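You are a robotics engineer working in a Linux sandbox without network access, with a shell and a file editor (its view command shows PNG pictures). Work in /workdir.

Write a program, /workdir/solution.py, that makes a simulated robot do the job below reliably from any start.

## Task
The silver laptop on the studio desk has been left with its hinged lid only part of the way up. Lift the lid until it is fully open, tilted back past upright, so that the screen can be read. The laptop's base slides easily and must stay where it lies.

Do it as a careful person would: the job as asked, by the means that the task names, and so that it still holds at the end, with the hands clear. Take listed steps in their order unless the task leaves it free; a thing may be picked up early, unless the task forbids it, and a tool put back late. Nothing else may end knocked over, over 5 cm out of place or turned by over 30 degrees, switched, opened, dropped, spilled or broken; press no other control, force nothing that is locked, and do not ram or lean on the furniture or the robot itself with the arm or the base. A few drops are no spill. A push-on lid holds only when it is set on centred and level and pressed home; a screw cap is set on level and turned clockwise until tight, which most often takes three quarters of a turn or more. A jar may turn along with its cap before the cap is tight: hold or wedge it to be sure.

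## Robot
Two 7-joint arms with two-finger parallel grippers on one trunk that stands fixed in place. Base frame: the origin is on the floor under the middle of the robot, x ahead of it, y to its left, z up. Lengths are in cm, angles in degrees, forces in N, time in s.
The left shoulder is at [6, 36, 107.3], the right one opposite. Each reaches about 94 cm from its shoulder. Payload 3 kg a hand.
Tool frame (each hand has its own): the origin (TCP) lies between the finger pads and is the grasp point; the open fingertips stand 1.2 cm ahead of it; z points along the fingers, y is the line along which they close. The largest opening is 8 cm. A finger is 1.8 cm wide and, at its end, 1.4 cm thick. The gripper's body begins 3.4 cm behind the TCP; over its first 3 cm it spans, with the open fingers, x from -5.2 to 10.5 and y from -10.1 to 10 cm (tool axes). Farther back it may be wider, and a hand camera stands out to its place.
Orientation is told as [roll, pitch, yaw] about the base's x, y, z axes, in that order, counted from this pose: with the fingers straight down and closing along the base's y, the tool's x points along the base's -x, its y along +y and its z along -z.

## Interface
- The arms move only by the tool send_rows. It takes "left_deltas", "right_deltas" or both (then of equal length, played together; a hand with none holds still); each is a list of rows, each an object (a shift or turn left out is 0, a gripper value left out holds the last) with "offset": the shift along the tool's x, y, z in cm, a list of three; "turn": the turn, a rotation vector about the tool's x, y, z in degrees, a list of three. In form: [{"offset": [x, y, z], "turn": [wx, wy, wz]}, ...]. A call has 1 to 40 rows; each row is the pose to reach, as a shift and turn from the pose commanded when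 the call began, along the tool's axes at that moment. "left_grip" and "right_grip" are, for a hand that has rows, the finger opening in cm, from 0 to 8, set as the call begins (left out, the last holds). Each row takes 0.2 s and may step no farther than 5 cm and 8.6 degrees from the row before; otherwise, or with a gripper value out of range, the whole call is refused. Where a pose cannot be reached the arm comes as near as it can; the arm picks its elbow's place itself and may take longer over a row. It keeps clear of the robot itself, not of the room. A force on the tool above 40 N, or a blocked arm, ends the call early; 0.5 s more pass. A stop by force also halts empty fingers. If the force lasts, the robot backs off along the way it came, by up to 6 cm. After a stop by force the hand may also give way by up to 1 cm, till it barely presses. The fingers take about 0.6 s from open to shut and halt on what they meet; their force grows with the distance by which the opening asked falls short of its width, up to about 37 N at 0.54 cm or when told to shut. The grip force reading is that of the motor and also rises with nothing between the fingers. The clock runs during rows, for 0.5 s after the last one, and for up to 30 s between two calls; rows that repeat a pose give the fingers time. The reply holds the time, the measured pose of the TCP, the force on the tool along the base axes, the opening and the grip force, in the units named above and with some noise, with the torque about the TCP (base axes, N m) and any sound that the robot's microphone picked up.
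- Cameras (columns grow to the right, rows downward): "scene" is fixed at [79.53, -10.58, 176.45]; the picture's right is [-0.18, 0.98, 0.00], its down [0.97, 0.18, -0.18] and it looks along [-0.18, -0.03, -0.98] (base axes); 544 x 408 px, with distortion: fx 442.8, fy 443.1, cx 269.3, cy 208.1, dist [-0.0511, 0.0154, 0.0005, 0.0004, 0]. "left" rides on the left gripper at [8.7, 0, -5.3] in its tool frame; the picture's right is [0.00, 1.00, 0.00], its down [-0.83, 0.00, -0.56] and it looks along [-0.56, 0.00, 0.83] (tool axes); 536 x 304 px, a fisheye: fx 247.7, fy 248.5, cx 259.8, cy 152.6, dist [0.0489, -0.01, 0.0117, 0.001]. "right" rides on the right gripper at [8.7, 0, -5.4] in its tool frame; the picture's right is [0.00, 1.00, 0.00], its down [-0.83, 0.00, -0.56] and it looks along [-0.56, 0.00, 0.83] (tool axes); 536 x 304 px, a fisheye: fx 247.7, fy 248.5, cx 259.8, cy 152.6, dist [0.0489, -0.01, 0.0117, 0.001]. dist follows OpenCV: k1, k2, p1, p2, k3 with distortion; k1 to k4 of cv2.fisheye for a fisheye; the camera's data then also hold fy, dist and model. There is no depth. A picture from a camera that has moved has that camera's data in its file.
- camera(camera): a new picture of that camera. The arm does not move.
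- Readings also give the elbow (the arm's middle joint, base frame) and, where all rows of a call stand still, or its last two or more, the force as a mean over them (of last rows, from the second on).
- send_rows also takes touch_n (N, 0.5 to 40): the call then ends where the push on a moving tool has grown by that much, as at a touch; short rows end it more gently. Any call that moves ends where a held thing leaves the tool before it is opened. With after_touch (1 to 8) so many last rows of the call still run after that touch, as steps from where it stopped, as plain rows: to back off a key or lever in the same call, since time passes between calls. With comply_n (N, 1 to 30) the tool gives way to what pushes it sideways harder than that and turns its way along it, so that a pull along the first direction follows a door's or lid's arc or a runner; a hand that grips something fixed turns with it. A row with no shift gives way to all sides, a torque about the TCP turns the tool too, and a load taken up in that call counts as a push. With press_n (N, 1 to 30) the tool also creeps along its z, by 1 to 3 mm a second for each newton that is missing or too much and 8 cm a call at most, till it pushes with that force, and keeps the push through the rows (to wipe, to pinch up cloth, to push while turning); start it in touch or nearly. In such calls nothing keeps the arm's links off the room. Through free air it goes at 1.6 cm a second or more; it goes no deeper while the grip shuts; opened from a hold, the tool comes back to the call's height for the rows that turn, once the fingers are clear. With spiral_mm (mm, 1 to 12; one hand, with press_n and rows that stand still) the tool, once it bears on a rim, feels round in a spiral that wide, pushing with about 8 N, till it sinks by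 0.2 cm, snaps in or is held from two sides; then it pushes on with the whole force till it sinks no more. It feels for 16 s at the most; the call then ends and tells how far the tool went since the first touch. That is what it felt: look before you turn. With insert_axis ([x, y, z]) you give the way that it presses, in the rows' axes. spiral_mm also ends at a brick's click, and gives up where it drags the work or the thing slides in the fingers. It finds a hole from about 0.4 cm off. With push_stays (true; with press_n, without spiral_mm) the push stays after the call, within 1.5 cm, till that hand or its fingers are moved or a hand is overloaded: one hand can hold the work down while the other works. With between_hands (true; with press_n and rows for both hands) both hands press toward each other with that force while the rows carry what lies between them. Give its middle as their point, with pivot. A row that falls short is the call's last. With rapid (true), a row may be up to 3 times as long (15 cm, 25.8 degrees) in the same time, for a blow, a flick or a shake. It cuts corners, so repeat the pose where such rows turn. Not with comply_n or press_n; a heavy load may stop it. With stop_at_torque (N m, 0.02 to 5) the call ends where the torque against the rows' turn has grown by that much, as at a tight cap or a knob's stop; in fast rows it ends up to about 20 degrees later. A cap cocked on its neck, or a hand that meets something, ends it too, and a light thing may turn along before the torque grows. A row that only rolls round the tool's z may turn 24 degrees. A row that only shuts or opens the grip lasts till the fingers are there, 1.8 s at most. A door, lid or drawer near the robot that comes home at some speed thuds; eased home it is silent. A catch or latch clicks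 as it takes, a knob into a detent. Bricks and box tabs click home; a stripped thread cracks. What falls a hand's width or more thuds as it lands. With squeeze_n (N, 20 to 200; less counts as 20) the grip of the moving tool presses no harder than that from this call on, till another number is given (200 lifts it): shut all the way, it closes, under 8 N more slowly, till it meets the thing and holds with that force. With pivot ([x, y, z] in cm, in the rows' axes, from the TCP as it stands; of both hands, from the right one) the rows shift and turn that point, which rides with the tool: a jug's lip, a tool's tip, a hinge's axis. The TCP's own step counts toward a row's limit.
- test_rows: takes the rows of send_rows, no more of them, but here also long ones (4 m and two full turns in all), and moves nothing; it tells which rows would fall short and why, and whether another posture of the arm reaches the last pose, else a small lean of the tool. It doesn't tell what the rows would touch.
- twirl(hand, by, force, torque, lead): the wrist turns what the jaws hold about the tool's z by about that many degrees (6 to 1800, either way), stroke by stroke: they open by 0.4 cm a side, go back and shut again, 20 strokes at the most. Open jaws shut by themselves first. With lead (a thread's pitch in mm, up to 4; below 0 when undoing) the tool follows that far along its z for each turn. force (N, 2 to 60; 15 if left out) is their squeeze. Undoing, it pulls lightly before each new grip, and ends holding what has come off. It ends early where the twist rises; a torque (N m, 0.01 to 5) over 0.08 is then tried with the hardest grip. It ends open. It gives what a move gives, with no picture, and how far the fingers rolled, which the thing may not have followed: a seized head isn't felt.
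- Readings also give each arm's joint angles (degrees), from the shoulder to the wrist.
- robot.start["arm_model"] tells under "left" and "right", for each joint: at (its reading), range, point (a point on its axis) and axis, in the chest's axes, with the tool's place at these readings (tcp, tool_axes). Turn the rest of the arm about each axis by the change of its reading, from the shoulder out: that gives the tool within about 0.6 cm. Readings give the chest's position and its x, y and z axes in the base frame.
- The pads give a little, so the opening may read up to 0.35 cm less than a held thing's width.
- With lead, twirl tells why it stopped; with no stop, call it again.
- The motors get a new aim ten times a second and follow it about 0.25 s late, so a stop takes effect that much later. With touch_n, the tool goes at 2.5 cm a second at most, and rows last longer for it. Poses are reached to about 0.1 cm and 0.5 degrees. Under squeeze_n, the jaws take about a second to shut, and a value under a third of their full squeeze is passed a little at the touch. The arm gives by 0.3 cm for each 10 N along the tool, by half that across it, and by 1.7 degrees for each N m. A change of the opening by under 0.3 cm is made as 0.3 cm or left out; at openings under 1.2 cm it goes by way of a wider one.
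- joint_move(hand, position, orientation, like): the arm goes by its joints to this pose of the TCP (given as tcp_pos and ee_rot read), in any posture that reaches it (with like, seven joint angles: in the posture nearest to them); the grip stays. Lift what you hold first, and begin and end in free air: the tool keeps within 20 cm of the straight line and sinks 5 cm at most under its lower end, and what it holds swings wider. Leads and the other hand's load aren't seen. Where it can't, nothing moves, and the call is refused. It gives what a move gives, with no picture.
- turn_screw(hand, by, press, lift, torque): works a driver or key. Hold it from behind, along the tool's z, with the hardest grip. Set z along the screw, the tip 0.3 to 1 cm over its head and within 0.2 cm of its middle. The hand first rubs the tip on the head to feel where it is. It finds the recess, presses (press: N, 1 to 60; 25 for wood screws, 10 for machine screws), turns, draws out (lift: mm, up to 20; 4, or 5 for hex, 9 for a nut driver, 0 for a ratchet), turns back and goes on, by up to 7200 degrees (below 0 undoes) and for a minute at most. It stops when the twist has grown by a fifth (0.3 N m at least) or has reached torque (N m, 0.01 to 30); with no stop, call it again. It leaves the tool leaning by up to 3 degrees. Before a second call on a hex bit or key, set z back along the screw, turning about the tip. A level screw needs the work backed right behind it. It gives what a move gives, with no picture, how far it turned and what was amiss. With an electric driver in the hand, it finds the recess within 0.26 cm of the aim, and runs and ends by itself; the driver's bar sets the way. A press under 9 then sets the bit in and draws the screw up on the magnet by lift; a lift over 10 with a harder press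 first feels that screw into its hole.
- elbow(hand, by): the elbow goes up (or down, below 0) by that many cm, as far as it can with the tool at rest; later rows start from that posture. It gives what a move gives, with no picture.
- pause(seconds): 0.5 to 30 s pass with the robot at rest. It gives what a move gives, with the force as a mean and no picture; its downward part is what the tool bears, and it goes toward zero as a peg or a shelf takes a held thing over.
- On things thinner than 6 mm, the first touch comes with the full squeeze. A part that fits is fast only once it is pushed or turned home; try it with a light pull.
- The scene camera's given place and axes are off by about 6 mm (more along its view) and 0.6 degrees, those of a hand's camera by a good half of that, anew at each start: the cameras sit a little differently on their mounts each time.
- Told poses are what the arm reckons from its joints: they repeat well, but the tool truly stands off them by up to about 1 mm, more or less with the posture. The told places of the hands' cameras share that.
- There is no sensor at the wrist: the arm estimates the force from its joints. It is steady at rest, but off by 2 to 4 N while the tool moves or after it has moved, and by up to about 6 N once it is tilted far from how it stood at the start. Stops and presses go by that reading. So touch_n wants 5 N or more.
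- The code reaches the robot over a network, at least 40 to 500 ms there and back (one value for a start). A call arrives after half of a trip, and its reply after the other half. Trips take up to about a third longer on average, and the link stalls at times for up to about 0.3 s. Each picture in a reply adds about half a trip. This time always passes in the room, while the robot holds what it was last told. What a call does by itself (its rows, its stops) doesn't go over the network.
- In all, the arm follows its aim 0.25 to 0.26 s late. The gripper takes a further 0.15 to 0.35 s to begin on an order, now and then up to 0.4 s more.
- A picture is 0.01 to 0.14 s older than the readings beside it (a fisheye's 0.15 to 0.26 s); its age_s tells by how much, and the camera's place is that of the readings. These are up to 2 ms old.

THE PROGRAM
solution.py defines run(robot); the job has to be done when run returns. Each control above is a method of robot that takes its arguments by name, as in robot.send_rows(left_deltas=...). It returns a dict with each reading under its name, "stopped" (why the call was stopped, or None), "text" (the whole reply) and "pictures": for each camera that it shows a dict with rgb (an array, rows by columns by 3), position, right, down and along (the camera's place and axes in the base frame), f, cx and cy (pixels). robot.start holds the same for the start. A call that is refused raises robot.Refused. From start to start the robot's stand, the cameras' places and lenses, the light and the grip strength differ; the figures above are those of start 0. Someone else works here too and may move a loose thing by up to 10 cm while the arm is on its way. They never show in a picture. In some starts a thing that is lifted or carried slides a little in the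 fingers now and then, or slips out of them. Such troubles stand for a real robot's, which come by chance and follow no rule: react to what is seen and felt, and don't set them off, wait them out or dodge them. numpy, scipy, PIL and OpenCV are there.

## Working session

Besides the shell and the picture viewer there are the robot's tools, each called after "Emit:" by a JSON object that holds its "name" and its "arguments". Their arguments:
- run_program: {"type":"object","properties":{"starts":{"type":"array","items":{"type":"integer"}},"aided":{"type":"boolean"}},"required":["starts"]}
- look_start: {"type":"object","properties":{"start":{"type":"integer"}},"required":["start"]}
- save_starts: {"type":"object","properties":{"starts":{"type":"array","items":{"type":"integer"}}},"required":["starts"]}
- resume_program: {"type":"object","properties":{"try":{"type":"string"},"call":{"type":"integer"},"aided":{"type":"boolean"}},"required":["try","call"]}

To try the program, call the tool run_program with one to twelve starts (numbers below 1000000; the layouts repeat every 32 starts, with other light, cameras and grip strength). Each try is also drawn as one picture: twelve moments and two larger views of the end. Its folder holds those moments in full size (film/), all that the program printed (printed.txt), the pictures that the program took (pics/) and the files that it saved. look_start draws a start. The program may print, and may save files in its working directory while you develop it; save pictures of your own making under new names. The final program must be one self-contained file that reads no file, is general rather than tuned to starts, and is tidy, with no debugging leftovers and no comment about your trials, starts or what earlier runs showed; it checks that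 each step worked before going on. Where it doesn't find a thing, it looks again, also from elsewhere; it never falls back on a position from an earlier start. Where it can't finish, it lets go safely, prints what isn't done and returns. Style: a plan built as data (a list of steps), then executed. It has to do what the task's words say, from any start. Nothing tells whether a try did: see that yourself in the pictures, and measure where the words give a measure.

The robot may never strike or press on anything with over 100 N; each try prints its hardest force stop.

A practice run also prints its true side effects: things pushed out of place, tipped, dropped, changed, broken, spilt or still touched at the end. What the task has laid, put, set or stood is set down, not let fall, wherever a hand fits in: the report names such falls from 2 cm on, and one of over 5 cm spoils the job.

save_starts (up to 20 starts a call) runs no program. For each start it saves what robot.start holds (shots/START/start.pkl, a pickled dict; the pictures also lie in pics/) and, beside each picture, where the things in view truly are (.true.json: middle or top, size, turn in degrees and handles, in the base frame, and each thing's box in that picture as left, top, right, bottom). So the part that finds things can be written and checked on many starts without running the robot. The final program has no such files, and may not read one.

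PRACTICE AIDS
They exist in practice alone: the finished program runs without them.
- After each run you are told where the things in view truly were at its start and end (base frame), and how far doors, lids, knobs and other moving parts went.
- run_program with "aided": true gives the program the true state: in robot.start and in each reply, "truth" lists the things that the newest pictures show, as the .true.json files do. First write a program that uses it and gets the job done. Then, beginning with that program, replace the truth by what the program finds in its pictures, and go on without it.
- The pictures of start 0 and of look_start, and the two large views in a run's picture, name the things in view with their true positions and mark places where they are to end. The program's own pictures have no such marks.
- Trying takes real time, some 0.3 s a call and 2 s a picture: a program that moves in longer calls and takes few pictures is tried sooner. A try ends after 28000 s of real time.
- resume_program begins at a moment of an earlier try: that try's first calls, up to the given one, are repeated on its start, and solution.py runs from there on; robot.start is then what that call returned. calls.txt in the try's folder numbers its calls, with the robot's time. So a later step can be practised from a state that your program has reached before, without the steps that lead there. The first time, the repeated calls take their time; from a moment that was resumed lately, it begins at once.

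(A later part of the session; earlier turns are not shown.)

View /workdir/dev/b.png

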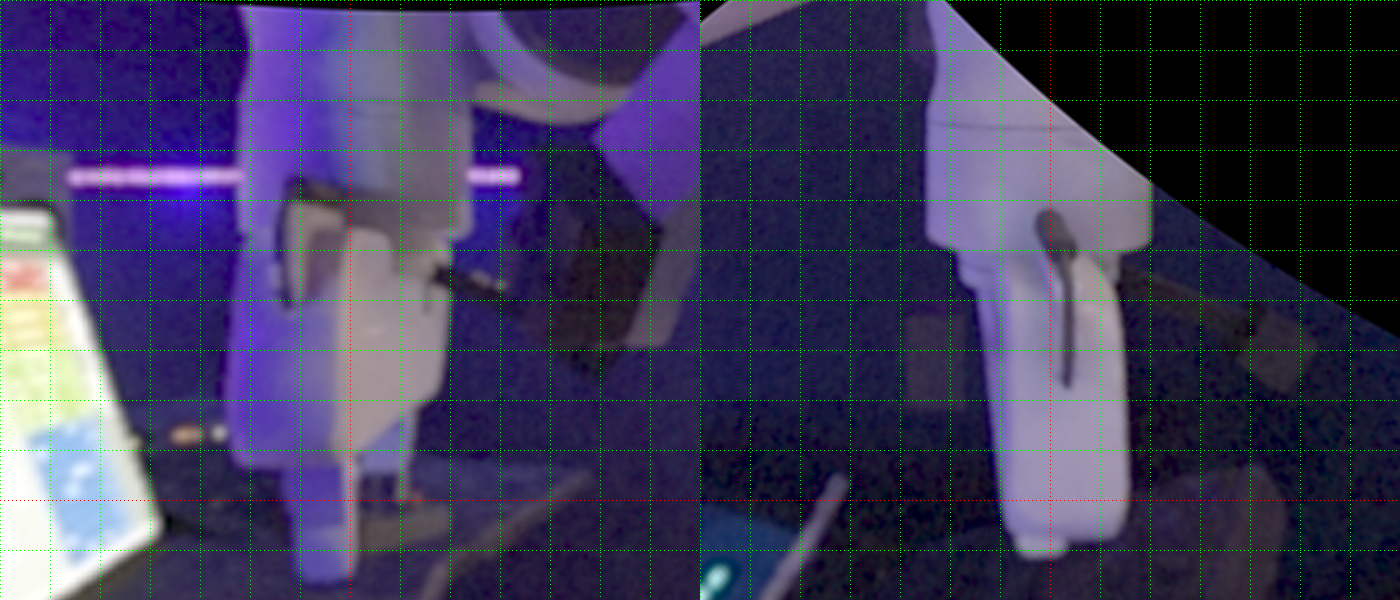

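```bash
cd /workdir; cat dev/main.py; cat dev/hook.py; ls dev runs
```

```text
"""Opens the laptop's lid all the way and leaves its base where it lies.

A model of two hinged slabs is fitted to the pictures. One hand slips its shut fingers under
the lid and carries it along its arc. As soon as the lid leaves room, the other hand holds the
palm rest down, and the lid is eased on until the hinge's stop is felt.
Lengths are in cm, angles in degrees and forces in N.
"""
import itertools
from typing import NamedTuple

import cv2
import numpy as np
from scipy.ndimage import map_coordinates
from scipy.optimize import least_squares
from scipy.spatial.transform import Rotation

# The laptop as two slabs (low and high corner). Their frame sits on the middle of the hinge:
# x to the back, y along the hinge, z up. The lid's slab is given as it lies when shut.
BASE, LID = 0, 1
SLABS = np.array([[[-21.25, -15.5, -1.4], [0.25, 15.5, -0.4]],
                  [[-21.25, -15.5, -0.3], [0.25, 15.5, 0.3]]])

# Where the hinge is looked for: the part of a desk top that lies before the robot.
SEARCH_BOX = np.array([[60, -40, 68], [105, 40, 88]])
SEARCH_YAWS = range(-36, 37, 6)
SEARCH_ANGLES = range(15, 136, 8)

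# How far a camera may sit from its told place and axes.
MOUNT_ERROR = {"scene": (0.7, 0.6), "left": (0.35, 0.35), "right": (0.35, 0.35)}
FINGER_SLOPE = 0.26             # farther down in its picture a hand camera sees its own fingers
GOOD_FIT, LEAST_FIT = 0.75, 0.5  # shares of the silhouette that agree with the pictures

SIDE = {"left": 1, "right": -1}
REACH = 92.5
MAX_ROWS = 40
FINGERS_DOWN = np.diag([-1.0, 1.0, -1.0])
FINGERTIP = np.array([0.0, 0.0, 1.2])
LIFTING_CORNER = np.array([-0.9, 0.0, 1.2])

# Places of a hand, as (position, dip of the fingers, inward turn), told for the left hand.
SURVEYS = (((48, 26, 118), 80, 20), ((56, 16, 120), 70, 5), ((46, 36, 114), 70, 35))  # base frame
LOOKOUT = ((-29, 22, 34), 67, 22)                                                     # laptop frame
BEFORE_PALM_REST = ((-23.5, 12, 12), 80, 0)
ON_PALM_REST = ((-17.5, 9, -0.4), 80, 0)

LIFT_RADIUS = 19.2          # from the hinge to the lifting fingertip
LIFT_OFFSETS = (9, 11, 13)  # from the lid's middle toward the lifting arm; the least that is in reach
HOOK_GAP = 7                # the fingers go in this many degrees under the lid
ROOMY_ANGLE = 70            # from here on a hand fits on the palm rest
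OPEN_ANGLE = 100            # a stop counts as the hinge's only beyond this angle
WIDEST_ANGLE = 126
HOLD_FORCE = 15
STOP_FORCE = 6
ATTEMPTS = 5


class Setback(Exception):
    """A step did not work out."""


def turn_about(axes, degrees):
    return Rotation.from_euler(axes, degrees, degrees=True).as_matrix()


class Laptop(NamedTuple):
    """The middle of the hinge, the turn of the base and the angle of the lid."""
    x: float
    y: float
    z: float
    yaw: float
    angle: float

    @property
    def hinge(self):
        return np.array(self[:3])

    @property
    def frames(self):
        """The axes of the base and of the lid."""
        return turn_about("z", self.yaw), turn_about("yz", [self.angle, self.yaw])

    def lies_near(self, other, distance, turn):
        return np.linalg.norm(self.hinge - other.hinge) < distance and abs(self.yaw - other.yaw) < turn


# ---------------------------------------------------------------- seeing

class View:
    """A picture with its lens."""

    def __init__(self, camera, picture):
        self.camera = camera
        self.picture = picture
        self.origin = np.array(picture["position"], float)
        self.axes = np.array([picture[key] for key in ("right", "down", "along")], float)
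        grey = np.asarray(picture["rgb"], np.float32) @ np.float32([0.4, 0.5, 0.1])
        self.grey = cv2.GaussianBlur(grey, (0, 0), 0.8)
        dark, bright = np.percentile(self.grey, [30, 85])
        self.glow = np.clip((cv2.GaussianBlur(grey, (0, 0), 1.5) - dark) / max(bright - dark, 5), 0, 1)

    def project(self, points):
        """The column and row of each point, and whether the picture shows it."""
        x, y, z = np.moveaxis((points - self.origin) @ self.axes.T, -1, 0)
        shown = z > 1
        x, y = x / np.maximum(z, 1), y / np.maximum(z, 1)
        r = np.hypot(x, y) + 1e-9
        if self.picture.get("model") == "fisheye":
            t = np.arctan(r)
            gain = t / r * np.polyval([*self.picture["dist"][::-1], 1], t * t)
            u, v = x * gain, y * gain
            shown &= t < 1.1
        else:
            k1, k2, p1, p2, k3 = self.picture.get("dist", np.zeros(5))
            gain = np.polyval([k3, k2, k1, 1], r * r)
            u = x * gain + 2 * p1 * x * y + p2 * (r * r + 2 * x * x)
            v = y * gain + 2 * p2 * x * y + p1 * (r * r + 2 * y * y)
            shown &= r < 1.2
        if self.camera in SIDE:
            shown &= y < FINGER_SLOPE
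        col = self.picture["cx"] + self.picture["f"] * u
        row = self.picture["cy"] + self.picture.get("fy", self.picture["f"]) * v
        rows, cols = self.grey.shape
        return col, row, shown & (col >= 0) & (col <= cols - 1) & (row >= 0) & (row <= rows - 1)

    def sample(self, image, points):
        col, row, shown = self.project(points)
        return map_coordinates(image, [row, col], order=1, mode="nearest"), shown

    def displaced(self, points, mount):
        """The points as they appear to this camera, given the error of its mount."""
        shift, turn = mount[:3] @ self.axes, np.radians(mount[3:]) @ self.axes
        return points + shift + np.cross(turn, points - self.origin)


def rim(slab, inset):
    """Points along the front and the sides of a slab, set in from its border."""
    (front, right, low), (back, left, high) = slab
    across = [(front + inset, y) for y in np.linspace(right + 2, left - 2, 8)]
    along = [(x, y) for x in np.linspace(front + 2, back - 2, 6) for y in (right + inset, left - inset)]
    return np.array([(x, y, (low + high) / 2) for x, y in across + along])


def search(views):
    """For each angle of the lid, the place on a 1 cm grid where both slabs stand out brightest."""
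    below, above = np.array([30, 30, 3]), np.array([30, 30, 25])
    size = SEARCH_BOX[1] - SEARCH_BOX[0]
    grid = SEARCH_BOX[0] - below + np.moveaxis(np.indices(below + size + above), 0, -1)
    glow = sum(np.where(shown, value, np.float32(0.3))
               for value, shown in (view.sample(view.glow, grid) for view in views))

    def total(points):
        corners = np.rint(points + below).astype(int)
        return sum(glow[i:i + size[0], j:j + size[1], k:k + size[2]] for i, j, k in corners)

    def standing_out(part, yaw, angle):
        frame = Laptop(0, 0, 0, yaw, angle).frames[part]
        return total(rim(SLABS[part], 0.8) @ frame.T) - total(rim(SLABS[part], -1.5) @ frame.T)

    bases = np.array([standing_out(BASE, yaw, 0) for yaw in SEARCH_YAWS])
    for angle in SEARCH_ANGLES:
        score = bases + [standing_out(LID, yaw, angle) for yaw in SEARCH_YAWS]
        turn, *cell = np.unravel_index(score.argmax(), score.shape)
        yield Laptop(*(SEARCH_BOX[0] + cell), SEARCH_YAWS[turn], angle)


def crosses(slab, eye, points):
    """Whether the sight lines from the eye through the points meet the slab, all in its frame."""
    with np.errstate(divide="ignore", invalid="ignore"):
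        steps = (slab[:, None] - eye) / (points - eye)
    return steps.min(0).max(1) < steps.max(0).min(1)


def silhouette(laptop, origin, part):
    """Points (slab frame) where a slab borders on the room, and the outward way (base frame)."""
    slab, frames = SLABS[part], laptop.frames
    eye = (origin - laptop.hinge) @ frames[part]
    facing = (eye < slab[0], eye > slab[1])
    points, tangents = [], []
    for along, side, face in itertools.product((0, 1), repeat=3):
        if facing[side][1 - along] != facing[face][2]:
            for place in np.arange(slab[0, along] + 1, slab[1, along] - 0.5, 1.2):
                point = np.array([0, 0, slab[face, 2]])
                point[along], point[1 - along] = place, slab[side, 1 - along]
                points.append(point)
                tangents.append(np.eye(3)[along])
    points, tangents = np.reshape(points, (-1, 3)), np.reshape(tangents, (-1, 3))
    outward = np.cross(tangents, points - eye)
    outward /= np.linalg.norm(outward, axis=1, keepdims=True)
    outward *= np.sign(np.sum(outward * (points - slab.mean(0)), 1, keepdims=True))
    to_other = frames[part].T @ frames[1 - part]
    free = ~np.any([crosses(SLABS[1 - part], eye @ to_other, (points + gap * outward) @ to_other)
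                    for gap in (0.05, 0.6)], axis=0)
    return points[free], outward[free] @ frames[part].T


class Edges:
    """The drops from bright to dark that one view shows near the silhouette of one slab."""

    def __init__(self, view, part, laptop, mount, span):
        self.view, self.part = view, part
        self.points, self.outward = silhouette(laptop, view.origin, part)
        seen = self.placed(laptop.hinge, laptop.frames, mount)
        self.pixel = np.maximum(np.linalg.norm(seen - view.origin, axis=1) / view.picture["f"], 0.1)
        steps = np.arange(-span - 1.5, span + 1.6, 0.25)
        lines = seen[:, None] + steps[:, None] * (self.outward * self.pixel[:, None])[:, None]
        grey, shown = view.sample(view.grey, lines)
        drop = grey[:, :-12] - grey[:, 12:]
        best = np.argmax(drop * (1 - 0.3 * (steps[6:-6] / span) ** 2), axis=1)
        each = np.arange(len(best))
        self.shown = shown.all(1)
        self.found = self.shown & (drop[each, best] > np.maximum(0.2 * grey[each, best], 4))
        self.targets = lines[each, best + 6]

    def placed(self, hinge, frames, mount):
        return self.view.displaced(hinge + self.points @ frames[self.part].T, mount)

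    def misses(self, hinge, frames, mount):
        """The distances, in pixels, between the silhouette and the edges that were found."""
        gaps = np.sum((self.placed(hinge, frames, mount) - self.targets) * self.outward, 1)
        return (gaps / self.pixel)[self.found]


def refine(views, guess):
    """Fits the laptop, and with it the cameras' mounts, to the edges near a guess.

    Returns the share of the silhouette that agrees, for the poorer slab, and the laptop.
    """
    spread = np.concatenate([np.repeat(MOUNT_ERROR[view.camera], 3) for view in views])

    def unpack(values):
        return Laptop(*values[:5]), dict(zip(views, values[5:].reshape(-1, 6)))

    def misses(values, edges):
        laptop, mounts = unpack(values)
        hinge, frames = laptop.hinge, laptop.frames
        return [e.misses(hinge, frames, mounts[e.view]) for e in edges]

    def residuals(values, edges, scale):
        gaps = np.concatenate(misses(values, edges)) / scale
        damped = scale * np.sign(gaps) * np.sqrt(np.log1p(gaps ** 2))
        return np.concatenate([damped / 2, values[5:] / spread, (values[:5] - guess) / 20])

    values = np.concatenate([guess, np.zeros(len(spread))])
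    for span in (12, 8, 5, 3, 3):
        laptop, mounts = unpack(values)
        edges = [Edges(view, part, laptop, mounts[view], span) for view in views for part in (BASE, LID)]
        values = least_squares(residuals, values, args=(edges, span / 3), max_nfev=8).x
    agreeing, shown = np.zeros(2), np.zeros(2)
    for e, gaps in zip(edges, misses(values, edges)):
        agreeing[e.part] += np.sum(np.abs(gaps) < 1.5)
        shown[e.part] += e.shown.sum()
    return np.min(agreeing / np.maximum(shown, 40)), unpack(values)[0]


def locate(pictures, expected=None):
    """The laptop that the pictures show, or None."""
    views = [View(camera, picture) for camera, picture in pictures.items()]
    fits = [refine(views, expected)] if expected else []
    if not fits or fits[0][0] < GOOD_FIT:
        fits += [refine(views, guess) for guess in search(views)]
    agreement, laptop = max(fits)
    return laptop if agreement >= LEAST_FIT else None


# ---------------------------------------------------------------- moving

def hand_pose(hand, position, dip, inward, laptop=None, point=np.zeros(3)):
    """The TCP and the axes that bring a point of the tool to a place told for the left hand."""
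    position = np.multiply(position, [1, SIDE[hand], 1])
    axes = turn_about("yz", [dip - 90, -SIDE[hand] * inward]) @ FINGERS_DOWN
    if laptop:
        position, axes = laptop.hinge + laptop.frames[BASE] @ position, laptop.frames[BASE] @ axes
    return position - axes @ point, axes


class Arms:
    """Moves the hands through poses in the base frame and keeps the latest readings."""

    def __init__(self, robot):
        self.robot = robot
        self.readings = robot.start

    def pose(self, hand):
        return (np.array(self.readings[f"{hand}_tcp_pos"], float),
                turn_about("xyz", self.readings[f"{hand}_ee_rot"]) @ FINGERS_DOWN)

    def shifted(self, hand, shift):
        position, axes = self.pose(hand)
        return position + shift, axes

    def force(self, hand):
        return np.array(self.readings[f"{hand}_contact_force"], float)

    def shoulder(self, hand):
        return np.add(self.readings["chest position"], self.robot.start["arm_model"][hand]["point"][0])

    def pictures(self, cameras):
        return {camera: self.robot.camera(camera=camera)["pictures"][camera] for camera in cameras}

    def rows(self, hand, path, step):
        """Rows along straight lines through the poses of the path."""
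        origin, frame = self.pose(hand)
        rows = []
        for (start, axes), (end, end_axes) in zip([(origin, frame), *path], path):
            turn = Rotation.from_matrix(axes.T @ end_axes).as_rotvec()
            count = int(max(np.linalg.norm(end - start) / step, np.degrees(np.linalg.norm(turn)) / 5)) + 1
            for share in np.arange(1, count + 1) / count:
                turned = Rotation.from_matrix(frame.T @ axes) * Rotation.from_rotvec(share * turn)
                rows.append({"offset": ((start + share * (end - start) - origin) @ frame).tolist(),
                             "turn": turned.as_rotvec(degrees=True).tolist()})
        return rows

    def send(self, paths, step=3.0, rest=0, **options):
        """Plays the hands' paths together. Returns whether the call was stopped early."""
        rows = {hand: self.rows(hand, path, step) for hand, path in paths.items()}
        count = max(map(len, rows.values())) + rest
        if count > MAX_ROWS:
            raise Setback("a move is too long for one call")
        deltas = {f"{hand}_deltas": r + r[-1:] * (count - len(r)) for hand, r in rows.items()}
        self.readings = self.robot.send_rows(**deltas, **options)
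        return bool(self.readings["stopped"])

    def check_arrived(self, hand, pose):
        gap = np.linalg.norm(self.pose(hand)[0] - pose[0])
        if gap > 1.5:
            raise Setback(f"the {hand} hand ended {gap:.1f} cm from its aim")

    def move(self, paths, **options):
        """Plays paths that have to be followed to their ends."""
        if self.send(paths, **options):
            raise Setback(f"a move was stopped ({self.readings['stopped']})")
        for hand, path in paths.items():
            self.check_arrived(hand, path[-1])


# ---------------------------------------------------------------- the job

class Job:
    """What is known of the laptop, and the steps of the plan. Each step checks its own result."""

    def __init__(self, robot):
        self.arms = Arms(robot)
        self.laptop = None      # as last measured with the hands off it
        self.home = None        # as it lay when it was first touched
        self.lifter = self.holder = None
        self.offset = None      # of the lifting fingers from the lid's middle
        self.stop = None        # the angle at which the hinge's stop was felt
        self.engaged = set()    # the hands that are at the laptop

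    def lifting_pose(self, angle, back=0.0):
        """The pose that has the fingertip on the lid's arc, or drawn back level from there."""
        tip = turn_about("y", angle) @ [-LIFT_RADIUS, self.offset, 0] - [back, 0, 0]
        dip = np.interp(angle, [34, 100], [48, 30]) + back
        return hand_pose(self.lifter, tip, dip, 15, self.laptop, LIFTING_CORNER)

    def finger_angle(self):
        """The angle on the lid's arc at which the lifting fingertip stands."""
        position, axes = self.arms.pose(self.lifter)
        x, _, z = (position + axes @ LIFTING_CORNER - self.laptop.hinge) @ self.laptop.frames[BASE]
        return np.degrees(np.arctan2(z, -x))

    def arc(self, end, pace):
        """The lifting hand's path from where it is toward an angle, as far as one call goes."""
        angles = np.arange(self.finger_angle() + pace, end + pace, pace)[:MAX_ROWS]
        return [self.lifting_pose(angle) for angle in angles]

    def look(self, cameras=("scene", *SIDE), expected=None):
        """Measures the laptop from where the hands are, with a second set of pictures if need be."""
        for _ in range(2):
            laptop = locate(self.arms.pictures(cameras), expected or self.laptop)
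            if laptop:
                return laptop
        raise Setback("the pictures do not show the laptop clearly")

    def go_to_lookouts(self, hands):
        self.arms.move({hand: [hand_pose(hand, *LOOKOUT, self.laptop)] for hand in hands}, rest=2)

    def find(self):
        for survey in (None, *SURVEYS):
            if survey:
                self.arms.move({hand: [hand_pose(hand, *survey)] for hand in SIDE}, rest=2)
            laptop = locate(self.arms.pictures(("scene", *SIDE)), self.laptop)
            if laptop:
                self.laptop = laptop
                return
        raise Setback("no view shows the laptop")

    def measure(self):
        for _ in range(3):
            self.go_to_lookouts(SIDE)
            before, self.laptop = self.laptop, self.look()
            if self.laptop.lies_near(before, 3, 8):
                return
        raise Setback("the laptop does not lie still")

    def share_out(self):
        """The nearer arm lifts, as close to the lid's middle as its reach allows."""
        self.lifter, self.holder = sorted(
            SIDE, key=lambda hand: np.linalg.norm(self.laptop.hinge - self.arms.shoulder(hand)))
        for self.offset in LIFT_OFFSETS:
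            farthest, _ = self.lifting_pose(OPEN_ANGLE + 12)
            if np.linalg.norm(farthest - self.arms.shoulder(self.lifter)) < REACH:
                return

    def approach(self):
        before_lid = self.lifting_pose(self.laptop.angle - HOOK_GAP, back=10)
        self.engaged.add(self.lifter)
        self.arms.move({self.lifter: [before_lid]}, rest=2, **{f"{self.lifter}_grip": 0})
        seen = self.look()
        if not seen.lies_near(self.laptop, 1.2, 3) or abs(seen.angle - self.laptop.angle) > 3:
            self.laptop = seen
            raise Setback("the laptop is no longer where it was measured")

    def hook(self):
        self.home = self.home or self.laptop
        self.arms.move({self.lifter: [self.lifting_pose(self.laptop.angle - HOOK_GAP)]}, step=0.5, touch_n=8)

    def lift(self):
        while self.finger_angle() < ROOMY_ANGLE - 3:
            self.arms.move({self.lifter: self.arc(ROOMY_ANGLE, 1.4)}, touch_n=10)
        expected = self.laptop._replace(angle=max(self.laptop.angle, self.finger_angle()))
        seen = self.look(("scene", self.holder), expected)
        if not seen.lies_near(self.laptop, 2, 4):
            raise Setback("the base has shifted")
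        if abs(seen.angle - expected.angle) > 7:
            raise Setback(f"the lid stands at {seen.angle:.0f} degrees, not at {expected.angle:.0f}")

    def hold(self):
        hand, up = self.holder, np.array([0.0, 0.0, 1.0])
        spot, axes = hand_pose(hand, *ON_PALM_REST, self.laptop, FINGERTIP)
        self.engaged.add(hand)
        way_in = [hand_pose(hand, *BEFORE_PALM_REST, self.laptop), (spot + 2.5 * up, axes)]
        self.arms.move({hand: way_in}, rest=2, **{f"{hand}_grip": 6})
        unloaded = self.arms.force(hand)[2]
        if not self.arms.send({hand: [(spot - 1.5 * up, axes)]}, step=0.14, touch_n=6):
            raise Setback("the palm rest was not felt")
        self.arms.send({hand: [self.arms.pose(hand)]}, rest=8, press_n=HOLD_FORCE, push_stays=True,
                       insert_axis=(-up @ axes).tolist())
        self.arms.check_arrived(hand, (spot, axes))
        if self.arms.force(hand)[2] - unloaded < HOLD_FORCE / 2:
            raise Setback("the hand does not bear on the palm rest")

    def push_to_stop(self):
        """Follows the arc, slowly past upright, until the lid resists twice at the same angle."""
        held_at, _ = self.arms.pose(self.holder)
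        resisted_at = -np.inf
        for _ in range(10):
            angle = self.finger_angle()
            if angle > WIDEST_ANGLE - 1:
                break
            path = self.arc(OPEN_ANGLE, 0.9) if angle < OPEN_ANGLE - 2 else self.arc(WIDEST_ANGLE, 0.33)
            resisted = self.arms.send({self.lifter: path}, touch_n=STOP_FORCE)
            if np.linalg.norm(self.arms.pose(self.holder)[0] - held_at) > 0.8:
                raise Setback("the base is moving under the holding hand")
            if not resisted:
                self.arms.check_arrived(self.lifter, path[-1])
            elif self.finger_angle() - resisted_at < 1:
                self.stop = self.finger_angle()
                return
            else:
                resisted_at = self.finger_angle()
        raise Setback("the hinge's stop was not felt")

    def withdraw(self):
        """Takes the lifting fingers off the lid, then the holding hand off the base, then both away."""
        if self.lifter in self.engaged:
            back = self.laptop.frames[BASE] @ [-6, 0, 0]
            self.arms.send({self.lifter: [self.arms.shifted(self.lifter, back)]}, step=1.5)
        if self.holder in self.engaged:
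            self.arms.send({self.holder: [self.arms.shifted(self.holder, [0, 0, 1.5])]}, step=0.15)
            self.arms.send({self.holder: [hand_pose(self.holder, *BEFORE_PALM_REST, self.laptop)]}, step=2)
        for hand in (self.holder, self.lifter):
            if hand in self.engaged:
                self.go_to_lookouts([hand])
                self.engaged.remove(hand)

    def verify(self):
        self.laptop = self.look(expected=self.laptop._replace(angle=self.stop))
        if self.laptop.angle < max(OPEN_ANGLE, self.stop - 3):
            raise Setback(f"the lid stands at only {self.laptop.angle:.0f} degrees")

    def report(self):
        print(f"The lid is open to its stop, at {self.laptop.angle:.0f} degrees.")
        shift = np.linalg.norm((self.laptop.hinge - self.home.hinge)[:2])
        turn = abs(self.laptop.yaw - self.home.yaw)
        kept = "The base stayed in place" if shift < 2 and turn < 5 else "Not done: keeping the base in place"
        print(f"{kept} (measured shift {shift:.1f} cm, turn {turn:.1f} degrees).")


PLAN = [
    ("find the laptop", Job.find),
    ("measure it from close by", Job.measure),
    ("choose the lifting and the holding hand", Job.share_out),
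    ("bring the shut fingers before the lid", Job.approach),
    ("slip the fingertips under the lid", Job.hook),
    ("lift the lid clear of the palm rest", Job.lift),
    ("hold the base down", Job.hold),
    ("ease the lid back to its stop", Job.push_to_stop),
    ("take the hands away", Job.withdraw),
    ("see that the lid stays open", Job.verify),
]


def run(robot):
    job = Job(robot)
    for _ in range(ATTEMPTS):
        try:
            for name, step in PLAN:
                step(job)
        except (Setback, robot.Refused) as trouble:
            print(f"Could not {name}: {trouble}.")
        else:
            job.report()
            return
        try:
            job.withdraw()
        except (Setback, robot.Refused) as trouble:
            print(f"Could not take the hands away: {trouble}.")
            break
    print("Not done: the lid is not known to be fully open.")


# ---- development logging
import pickle as _pk
_run, _locate, _refine = run, locate, refine
_LOG, _FITS = [], []
def refine(v, g):
    r = _refine(v, g); _FITS.append(r); return r
def locate(p, e=None):
    _FITS.clear(); r = _locate(p, e); _LOG.append((p, e, r))
    b = max(_FITS)
    print('  fit', list(p), len(_FITS), 'first %.2f best %.2f' % (_FITS[0][0], b[0]), np.round(b[1], 2).tolist()); return r
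class _Spy:
    def __init__(s, r): s.r = r; s.start = r.start; s.Refused = r.Refused
    def camera(s, **k): return s.r.camera(**k)
    def send_rows(s, **k):
        l = s.r.send_rows(**k); tr = {t['name']: t for t in l.get('truth', [])}; lid = tr.get('laptop lid', {}); b = tr.get('laptop', {})
        for h in SIDE:
            if h + '_deltas' in k:
                print('  %5.1f' % l['t'], h[0], len(k[h + '_deltas']), l[h + '_tcp_pos'], 'F', l[h + '_contact_force'], 'q', [round(a) for a in l[h + '_joint angles']], (l['stopped'] or '')[:18], lid.get('now', ''), lid.get('pivot', ''), b.get('centre', ''), b.get('yaw', ''))
        return l
def run(robot):
    try: _run(_Spy(robot))
    finally: _pk.dump(_LOG, open('looks.pkl', 'wb'))
dev:
b.png
big.py
box.py
e1.py
e2.py
e3.py
fa.png
fb.png
fc.png
fd.png
fit0.png
fit1.png
fit10.png
fit11.png
fit12.png
fit13.png
fit14.png
fit15.png
fit16.png
fit17.png
fit18.png
fit19.png
fit2.png
fit20.png
fit21.png
fit22.png
fit23.png
fit24.png
fit25.png
fit26.png
fit27.png
fit28.png
fit29.png
fit3.png
fit30.png
fit31.png
fit4.png
fit5.png
fit6.png
fit7.png
fit8.png
fit9.png
hook.py
kin.py
lib.py
list.py
m1.png
m2.png
main.py
mont.py
tv.py
tv2.py
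tv3.py
vis.py

runs:
002_start1
004_start0
005_start0
006_start1
007_start0
007_start1
007_start2
008_start0
008_start1
008_start2
008_start3
008_start4
008_start5
```

```bash
cd /workdir; cat dev/e3.py; cat dev/lib.py; cat runs/008_start4/calls.txt; cat runs/008_start4/printed.txt; cat runs/008_start5/calls.txt
```

```text
CASES={49.76:('left',9,0),56.68:('left',9,0),51.96:('left',9,4),58.25:('right',13,0),61.13:('right',9,-4),50.76:('right',9,4)}
def run(robot):
    A=Arms(robot)
    h,off,dr=CASES[robot.start['left_tcp_pos'][0]]; s=1 if h=='left' else -1
    lid=[t for t in robot.start['truth'] if t['name']=='laptop lid'][0]; px,cy,pz=lid['pivot']
    def at(th,back=0):
        t=np.radians(th); R=ori(np.interp(th,[34,100],[48,30])+back,-s*22); r=18.6+dr*np.radians(np.clip(th,30,60)-30)+(1 if dr<0 else 0)
        tip=np.array([px-r*np.cos(t)-back,cy+s*off,pz+r*np.sin(t)]); return tip-R@[-.9,0,1.2],R
    print(h,off,dr)
    A.go({h:[at(27,10)]},rest=2,**{h+'_grip':0}); A.go({h:[at(27)]},step=1)
    prev=27
    for th in range(33,76,6):
        l=A.go({h:[at(a) for a in np.arange(prev+1,th+.1,1)]}); prev=th
        T={t['name']:t for t in l['truth']}; d=T.get('laptop lid',{}); b=T.get('laptop',{})
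        print(th,d.get('now'),d.get('pivot'),d.get('axis'),l[h+'_contact_force'],[round(a) for a in l[h+'_joint angles']])
import numpy as np, pickle
from scipy.spatial.transform import Rotation as Rot
R0=np.diag([-1.,1,-1])
def ori(down,yaw): return Rot.from_euler('xyz',[0,down-90,yaw],degrees=True).as_matrix()@R0
class Arms:
    def __init__(s,robot): s.r=robot; s.last=robot.start; s.log=[robot.start]
    def pose(s,h): return np.array(s.last[h+'_tcp_pos'],float), Rot.from_euler('xyz',s.last[h+'_ee_rot'],degrees=True).as_matrix()@R0
    def rows(s,h,way,step=3.,turn=6.):
        p0,R_0=s.pose(h); p,R=p0,R_0; out=[]
        for q,Q in way:
            q=np.array(q,float); w=Rot.from_matrix(R.T@Q).as_rotvec()
            n=max(1,int(np.ceil(max(np.linalg.norm(q-p)/step,np.degrees(np.linalg.norm(w))/turn))))
            for k in range(1,n+1):
                a=p+(q-p)*k/n; A=R@Rot.from_rotvec(w*k/n).as_matrix()
                out.append({'offset':(R_0.T@(a-p0)).tolist(),'turn':Rot.from_matrix(R_0.T@A).as_rotvec(degrees=True).tolist()})
            p,R=q,Q
        return out
    def go(s,ways,step=3.,turn=6.,rest=0,**kw):
        rs={h:s.rows(h,w,step,turn) for h,w in ways.items()}; n=max(map(len,rs.values()))+rest
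        s.last=s.r.send_rows(**{h+'_deltas':r+[r[-1]]*(n-len(r)) for h,r in rs.items()},**kw); s.log.append(s.last); return s.last
    def cam(s,c):
        r=s.r.camera(camera=c); s.log.append(r); s.last={**s.last,**r}; return r
    def show(s,tag,h):
        l=s.last; tr={t['name']:t for t in l.get('truth',[])} if isinstance(l.get('truth'),list) else {}
        lid=tr.get('laptop lid',{})
        print(tag,'t',l['t'],l[h+'_tcp_pos'],l[h+'_ee_rot'],'F',l[h+'_contact_force'],'stop',l['stopped'],'q',l[h+'_joint angles'],lid.get('now'),lid.get('pivot'),lid.get('axis'),list(l.get('pictures',{})))
    def save(s): pickle.dump(s.log,open('log.pkl','wb'))
1 3.0 s send_rows
2 5.7 s send_rows
3 7.5 s send_rows
4 9.3 s send_rows
5 11.2 s send_rows
6 13.0 s send_rows
7 14.3 s send_rows
8 16.1 s send_rows
9 17.9 s send_rows
10 19.8 s send_rows
right 9 -4
33 35.9 [87.7, 2.9, 77.5] [0.0, 1.0, -0.01] [-7.0, 0.4, -1.7] [38, 38, -22, 113, -45, -16, 52]
39 42.9 [87.7, 2.9, 77.5] [0.0, 1.0, -0.01] [-7.7, -2.3, -0.5] [33, 38, -18, 109, -46, -14, 51]
45 48.0 [87.7, 2.9, 77.5] [0.0, 1.0, -0.01] [-5.9, -1.0, 1.3] [33, 38, -18, 107, -46, -14, 50]
51 53.3 [87.7, 2.9, 77.5] [0.0, 1.0, -0.01] [-12.5, -2.8, 8.9] [31, 39, -16, 104, -46, -14, 50]
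57 56.2 [87.7, 2.9, 77.5] [0.0, 1.0, -0.01] [-2.5, 2.3, 1.0] [28, 39, -14, 102, -47, -12, 50]
63 64.4 [87.7, 3.0, 77.5] [0.0, 1.0, -0.01] [-11.5, -2.5, 10.0] [27, 42, -14, 98, -46, -13, 48]
69 71.0 [87.7, 3.0, 77.5] [0.0, 1.0, -0.01] [-6.3, -1.4, -0.3] [21, 45, -8, 92, -47, -13, 47]
75 76.6 [87.7, 3.0, 77.5] [0.0, 1.0, -0.01] [-5.6, -1.4, -2.2] [20, 47, -8, 89, -47, -13, 46]
1 3.2 s send_rows
2 6.0 s send_rows
3 7.9 s send_rows
4 9.7 s send_rows
5 11.6 s send_rows
6 13.4 s send_rows
7 15.2 s send_rows
8 17.0 s send_rows
9 18.9 s send_rows
10 20.7 s send_rows
```

```bash
cd /workdir; ls runs/008_start4 runs/008_start4/film runs/008_start5; cat runs/008_start5/printed.txt; cat dev/kin.py; cat runs/007_start0/printed.txt | cut -c1-220
```

```text
runs/008_start4:
calls.txt
film
film.png
pics
printed.txt
solution.py

runs/008_start4/film:
00_0s.png
01_0s.png
02_6s.png
03_6s.png
04_6s.png
05_11s.png
06_11s.png
07_18s.png
08_18s.png
09_18s.png
10_20s.png
11_20s.png

runs/008_start5:
calls.txt
film
film.png
pics
printed.txt
solution.py
right 9 4
33 37.9 [87.7, -2.0, 77.5] [0.0, 1.0, -0.01] [-1.0, 1.9, -4.7] [26, 36, -12, 117, -35, -18, 34]
39 42.3 [87.7, -2.0, 77.5] [0.0, 1.0, -0.01] [-1.1, 3.7, -3.3] [26, 34, -12, 117, -35, -17, 34]
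45 46.9 [87.7, -2.0, 77.5] [0.0, 1.0, -0.01] [-4.0, 2.1, -5.0] [25, 34, -12, 115, -35, -17, 34]
51 52.8 [87.7, -2.0, 77.5] [0.0, 1.0, -0.01] [-0.5, 2.7, -6.5] [21, 33, -9, 113, -37, -15, 34]
57 58.9 [87.7, -2.0, 77.5] [0.0, 1.0, -0.01] [-1.5, 4.0, -6.7] [19, 34, -7, 110, -38, -15, 34]
63 64.6 [87.7, -2.0, 77.5] [0.0, 1.0, -0.01] [-2.1, 3.6, -8.0] [18, 34, -6, 107, -38, -15, 33]
69 71.1 [87.7, -2.0, 77.5] [0.0, 1.0, -0.01] [-4.2, 4.3, -4.7] [15, 37, -3, 103, -38, -14, 33]
75 77.0 [87.7, -2.0, 77.5] [0.0, 1.0, -0.01] [-3.3, 2.5, -2.3] [12, 39, 0, 98, -39, -13, 32]
import pickle,numpy as np
from scipy.spatial.transform import Rotation as Rot
from scipy.optimize import least_squares
d=pickle.load(open('/workdir/shots/0/start.pkl','rb'))
R0=np.diag([-1.,1,-1])
def fk(h,q,pts=False):
    m=d['arm_model'][h]; R=np.eye(3); t=np.zeros(3); P=[]
    for i in range(7):
        a=np.array(m['axis'][i]);a/=np.linalg.norm(a);p=np.array(m['point'][i])
        P.append(R@p+t+[0,0,107.3])
        Ri=Rot.from_rotvec(a*np.radians(q[i]-m['at'][i])).as_matrix()
        t=t+R@(p-Ri@p); R=R@Ri
    p=R@np.array(m['tcp'])+t+[0,0,107.3]; Rt=R@np.array(m['tool_axes']).T
    return (p,Rt,P) if pts else (p,Rt)
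def ik(h,p,R,q0):
    m=d['arm_model'][h]; lo,hi=np.array(m['range']).T
    def f(q):
        a,B=fk(h,q); return np.r_[a-p,30*Rot.from_matrix(B@R.T).as_rotvec(),0.002*(q-q0)]
    s=least_squares(f,np.clip(q0,lo+1.1,hi-1.1),bounds=(lo+1,hi-1))
    return s.x,np.linalg.norm(s.fun[:6])
def ori(down,yaw): return Rot.from_euler('xyz',[0,down-90,yaw],degrees=True).as_matrix()@R0
if __name__=='__main__':
  for px,cy in((82.7,-2),(87.7,3)):
    for d0 in (34,45):
        q=np.array(d['arm_model']['right']['at'])
        print('pivot',px,cy,'down0',d0)
        for th in (34,50,70,90,100,110,114):
            t=np.radians(th); dn=np.interp(th,[34,100],[d0,30]); R=ori(dn,15)
            tip=np.array([px-19*np.cos(t),cy-11,77.5+19*np.sin(t)]); p=tip-R@[-.9,0,1.2]
            q,e=ik('right',p,R,q); print(th,p.round(1),q.round(),round(e,2),fk('right',q,1)[2][3].round())
    q,e=ik('left',np.array([px-20,cy+10,78.5]),ori(63,0),np.array(d['arm_model']['left']['at'])); print('hold',q.round(),e)
  fit ['scene', 'left', 'right'] 16 first 0.77 best 0.99 [82.8, -2.08, 77.08, -0.12, 33.73]
    7.8 l 9 [53.83, 20.01, 111.04] F [1.2, 2.4, 0.2] q [18, -19, 1, 141, 3, 36, -6]  34.0 [82.7, -2.1, 77.5] [72.2, -2.0, 76.6] -90.0
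    7.8 r 9 [53.68, -24.06, 111.12] F [1.9, -1.3, 1.1] q [11, -22, 2, 143, 7, 36, -13]  34.0 [82.7, -2.1, 77.5] [72.2, -2.0, 76.6] -90.0
  fit ['scene', 'left', 'right'] 1 first 0.94 best 0.94 [82.85, -1.86, 77.04, -0.15, 33.89]
   12.7 r 12 [54.47, -11.04, 86.28] F [1.6, -2.1, 1.2] q [18, 20, 1, 130, -108, 3, 112]  34.0 [82.7, -2.1, 77.5] [72.2, -2.0, 76.6] -90.0
  fit ['scene', 'left', 'right'] 1 first 0.99 best 0.99 [82.98, -1.98, 77.18, -0.22, 33.66]
   19.1 r 20 [64.24, -11.28, 86.0] F [1.8, -2.6, 0.9] q [-22, 38, 42, 117, -123, 20, 107]  34.0 [82.7, -2.1, 77.5] [72.2, -2.0, 76.6] -90.0
   26.2 r 31 [74.82, -11.13, 95.16] F [-0.9, -0.4, -2.9] q [-20, 40, 41, 101, -119, 16, 98]  71.5 [82.7, -2.0, 77.5] [72.2, -2.0, 76.6] -90.0
  fit ['scene', 'left'] 1 first 0.80 best 0.80 [82.43, -2.04, 77.15, -0.29, 71.72]
   31.0 l 15 [65.28, 7.18, 80.4] F [1.9, 1.7, -1.2] q [22, 38, 4, 108, -15, 25, 38]  71.7 [82.7, -2.0, 77.5] [72.2, -2.0, 76.6] -90.0
   35.6 l 30 [65.26, 7.1, 78.37] F [2.0, 2.6, -0.3] q [23, 41, 3, 107, -16, 24, 39] stopped in row 19  71.7 [82.7, -2.0, 77.4] [72.2, -2.0, 76.6] -90.0
   38.2 l 9 [65.27, 7.08, 78.34] F [-3.8, 5.8, 15.9] q [23, 41, 3, 107, -16, 23, 39]  71.8 [82.7, -2.1, 77.5] [72.2, -2.0, 76.6] -90.0
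   45.8 r 34 [84.81, -11.16, 95.71] F [-0.7, -1.9, -0.9] q [-15, 56, 40, 77, -123, 14, 93]  102.8 [82.7, -2.1, 77.4] [72.2, -2.0, 76.6] -90.0
   51.6 r 40 [87.14, -11.27, 95.24] F [0.2, -0.7, -1.1] q [-13, 60, 38, 70, -116, 12, 86] stopped in row 25  110.0 [82.7, -2.1, 77.4] [72.2, -2.0, 76.6] -90.0
   53.2 r 40 [87.16, -11.27, 95.23] F [-0.1, -2.6, 0.4] q [-13, 60, 38, 70, -117, 12, 86] stopped in row 4 ( 110.0 [82.7, -2.1, 77.4] [72.2, -2.0, 76.6] -90.0
   54.9 r 4 [81.24, -11.36, 95.21] F [3.4, -2.1, 0.3] q [-20, 51, 44, 87, -132, 18, 103]  110.0 [82.7, -2.1, 77.5] [72.2, -2.0, 76.6] -90.0
   57.9 l 11 [65.22, 7.17, 78.93] F [1.1, 1.3, -2.0] q [23, 40, 3, 108, -16, 24, 39]  110.0 [82.5, -2.2, 77.3] [72.0, -2.0, 76.5] -91.0
   60.2 l 7 [59.37, 10.18, 89.07] F [3.3, 0.7, -2.3] q [21, 19, 5, 125, -13, 28, 37]  110.0 [82.5, -2.2, 77.3] [72.0, -2.0, 76.5] -91.0
   63.2 l 11 [53.96, 20.25, 111.03] F [0.6, 0.1, -1.9] q [16, -19, 2, 141, 4, 35, -7]  110.0 [82.5, -2.2, 77.3] [72.0, -2.0, 76.5] -91.0
   67.1 r 14 [59.1, -21.32, 107.54] F [1.4, -1.7, 0.8] q [-100, 22, 114, 138, -40, 26, 22] stopped in row 11  110.0 [82.5, -2.2, 77.3] [72.0, -2.0, 76.5] -91.0
Could not take the hands away: a move was stopped (stopped in row 11 (right hand): the arm was blocked (forearm on something outside); the commanded pose is now the measured one).
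   68.5 r 5 [57.36, -21.19, 107.57] F [2.5, -1.4, 0.9] q [-104, 25, 119, 141, -44, 26, 25] stopped in row 3 ( 110.0 [82.5, -2.2, 77.3] [72.0, -2.0, 76.5] -91.0
   70.3 r 4 [57.15, -21.15, 107.57] F [1.4, -0.9, 0.3] q [-107, 24, 122, 142, -40, 25, 23] stopped in row 2 ( 110.0 [82.5, -2.2, 77.3] [72.0, -2.0, 76.5] -91.0
Could not take the hands away: a move was stopped (stopped in row 2 (right hand): the arm was blocked (forearm on something outside); the commanded pose is now the measured one).
Not done: the lid is not known to be fully open.
Traceback (most recent call last):
  File "solution.py", line 544, in run
    finally: _pk.dump(_LOG, open('looks.pkl', 'wb'))
             ~~~~~~~~^^^^^^^^^^^^^^^^^^^^^^^^^^^^^^^
_pickle.PicklingError: Can't pickle <class '<run_path>.Laptop'>: import of module '<run_path>' failed
```

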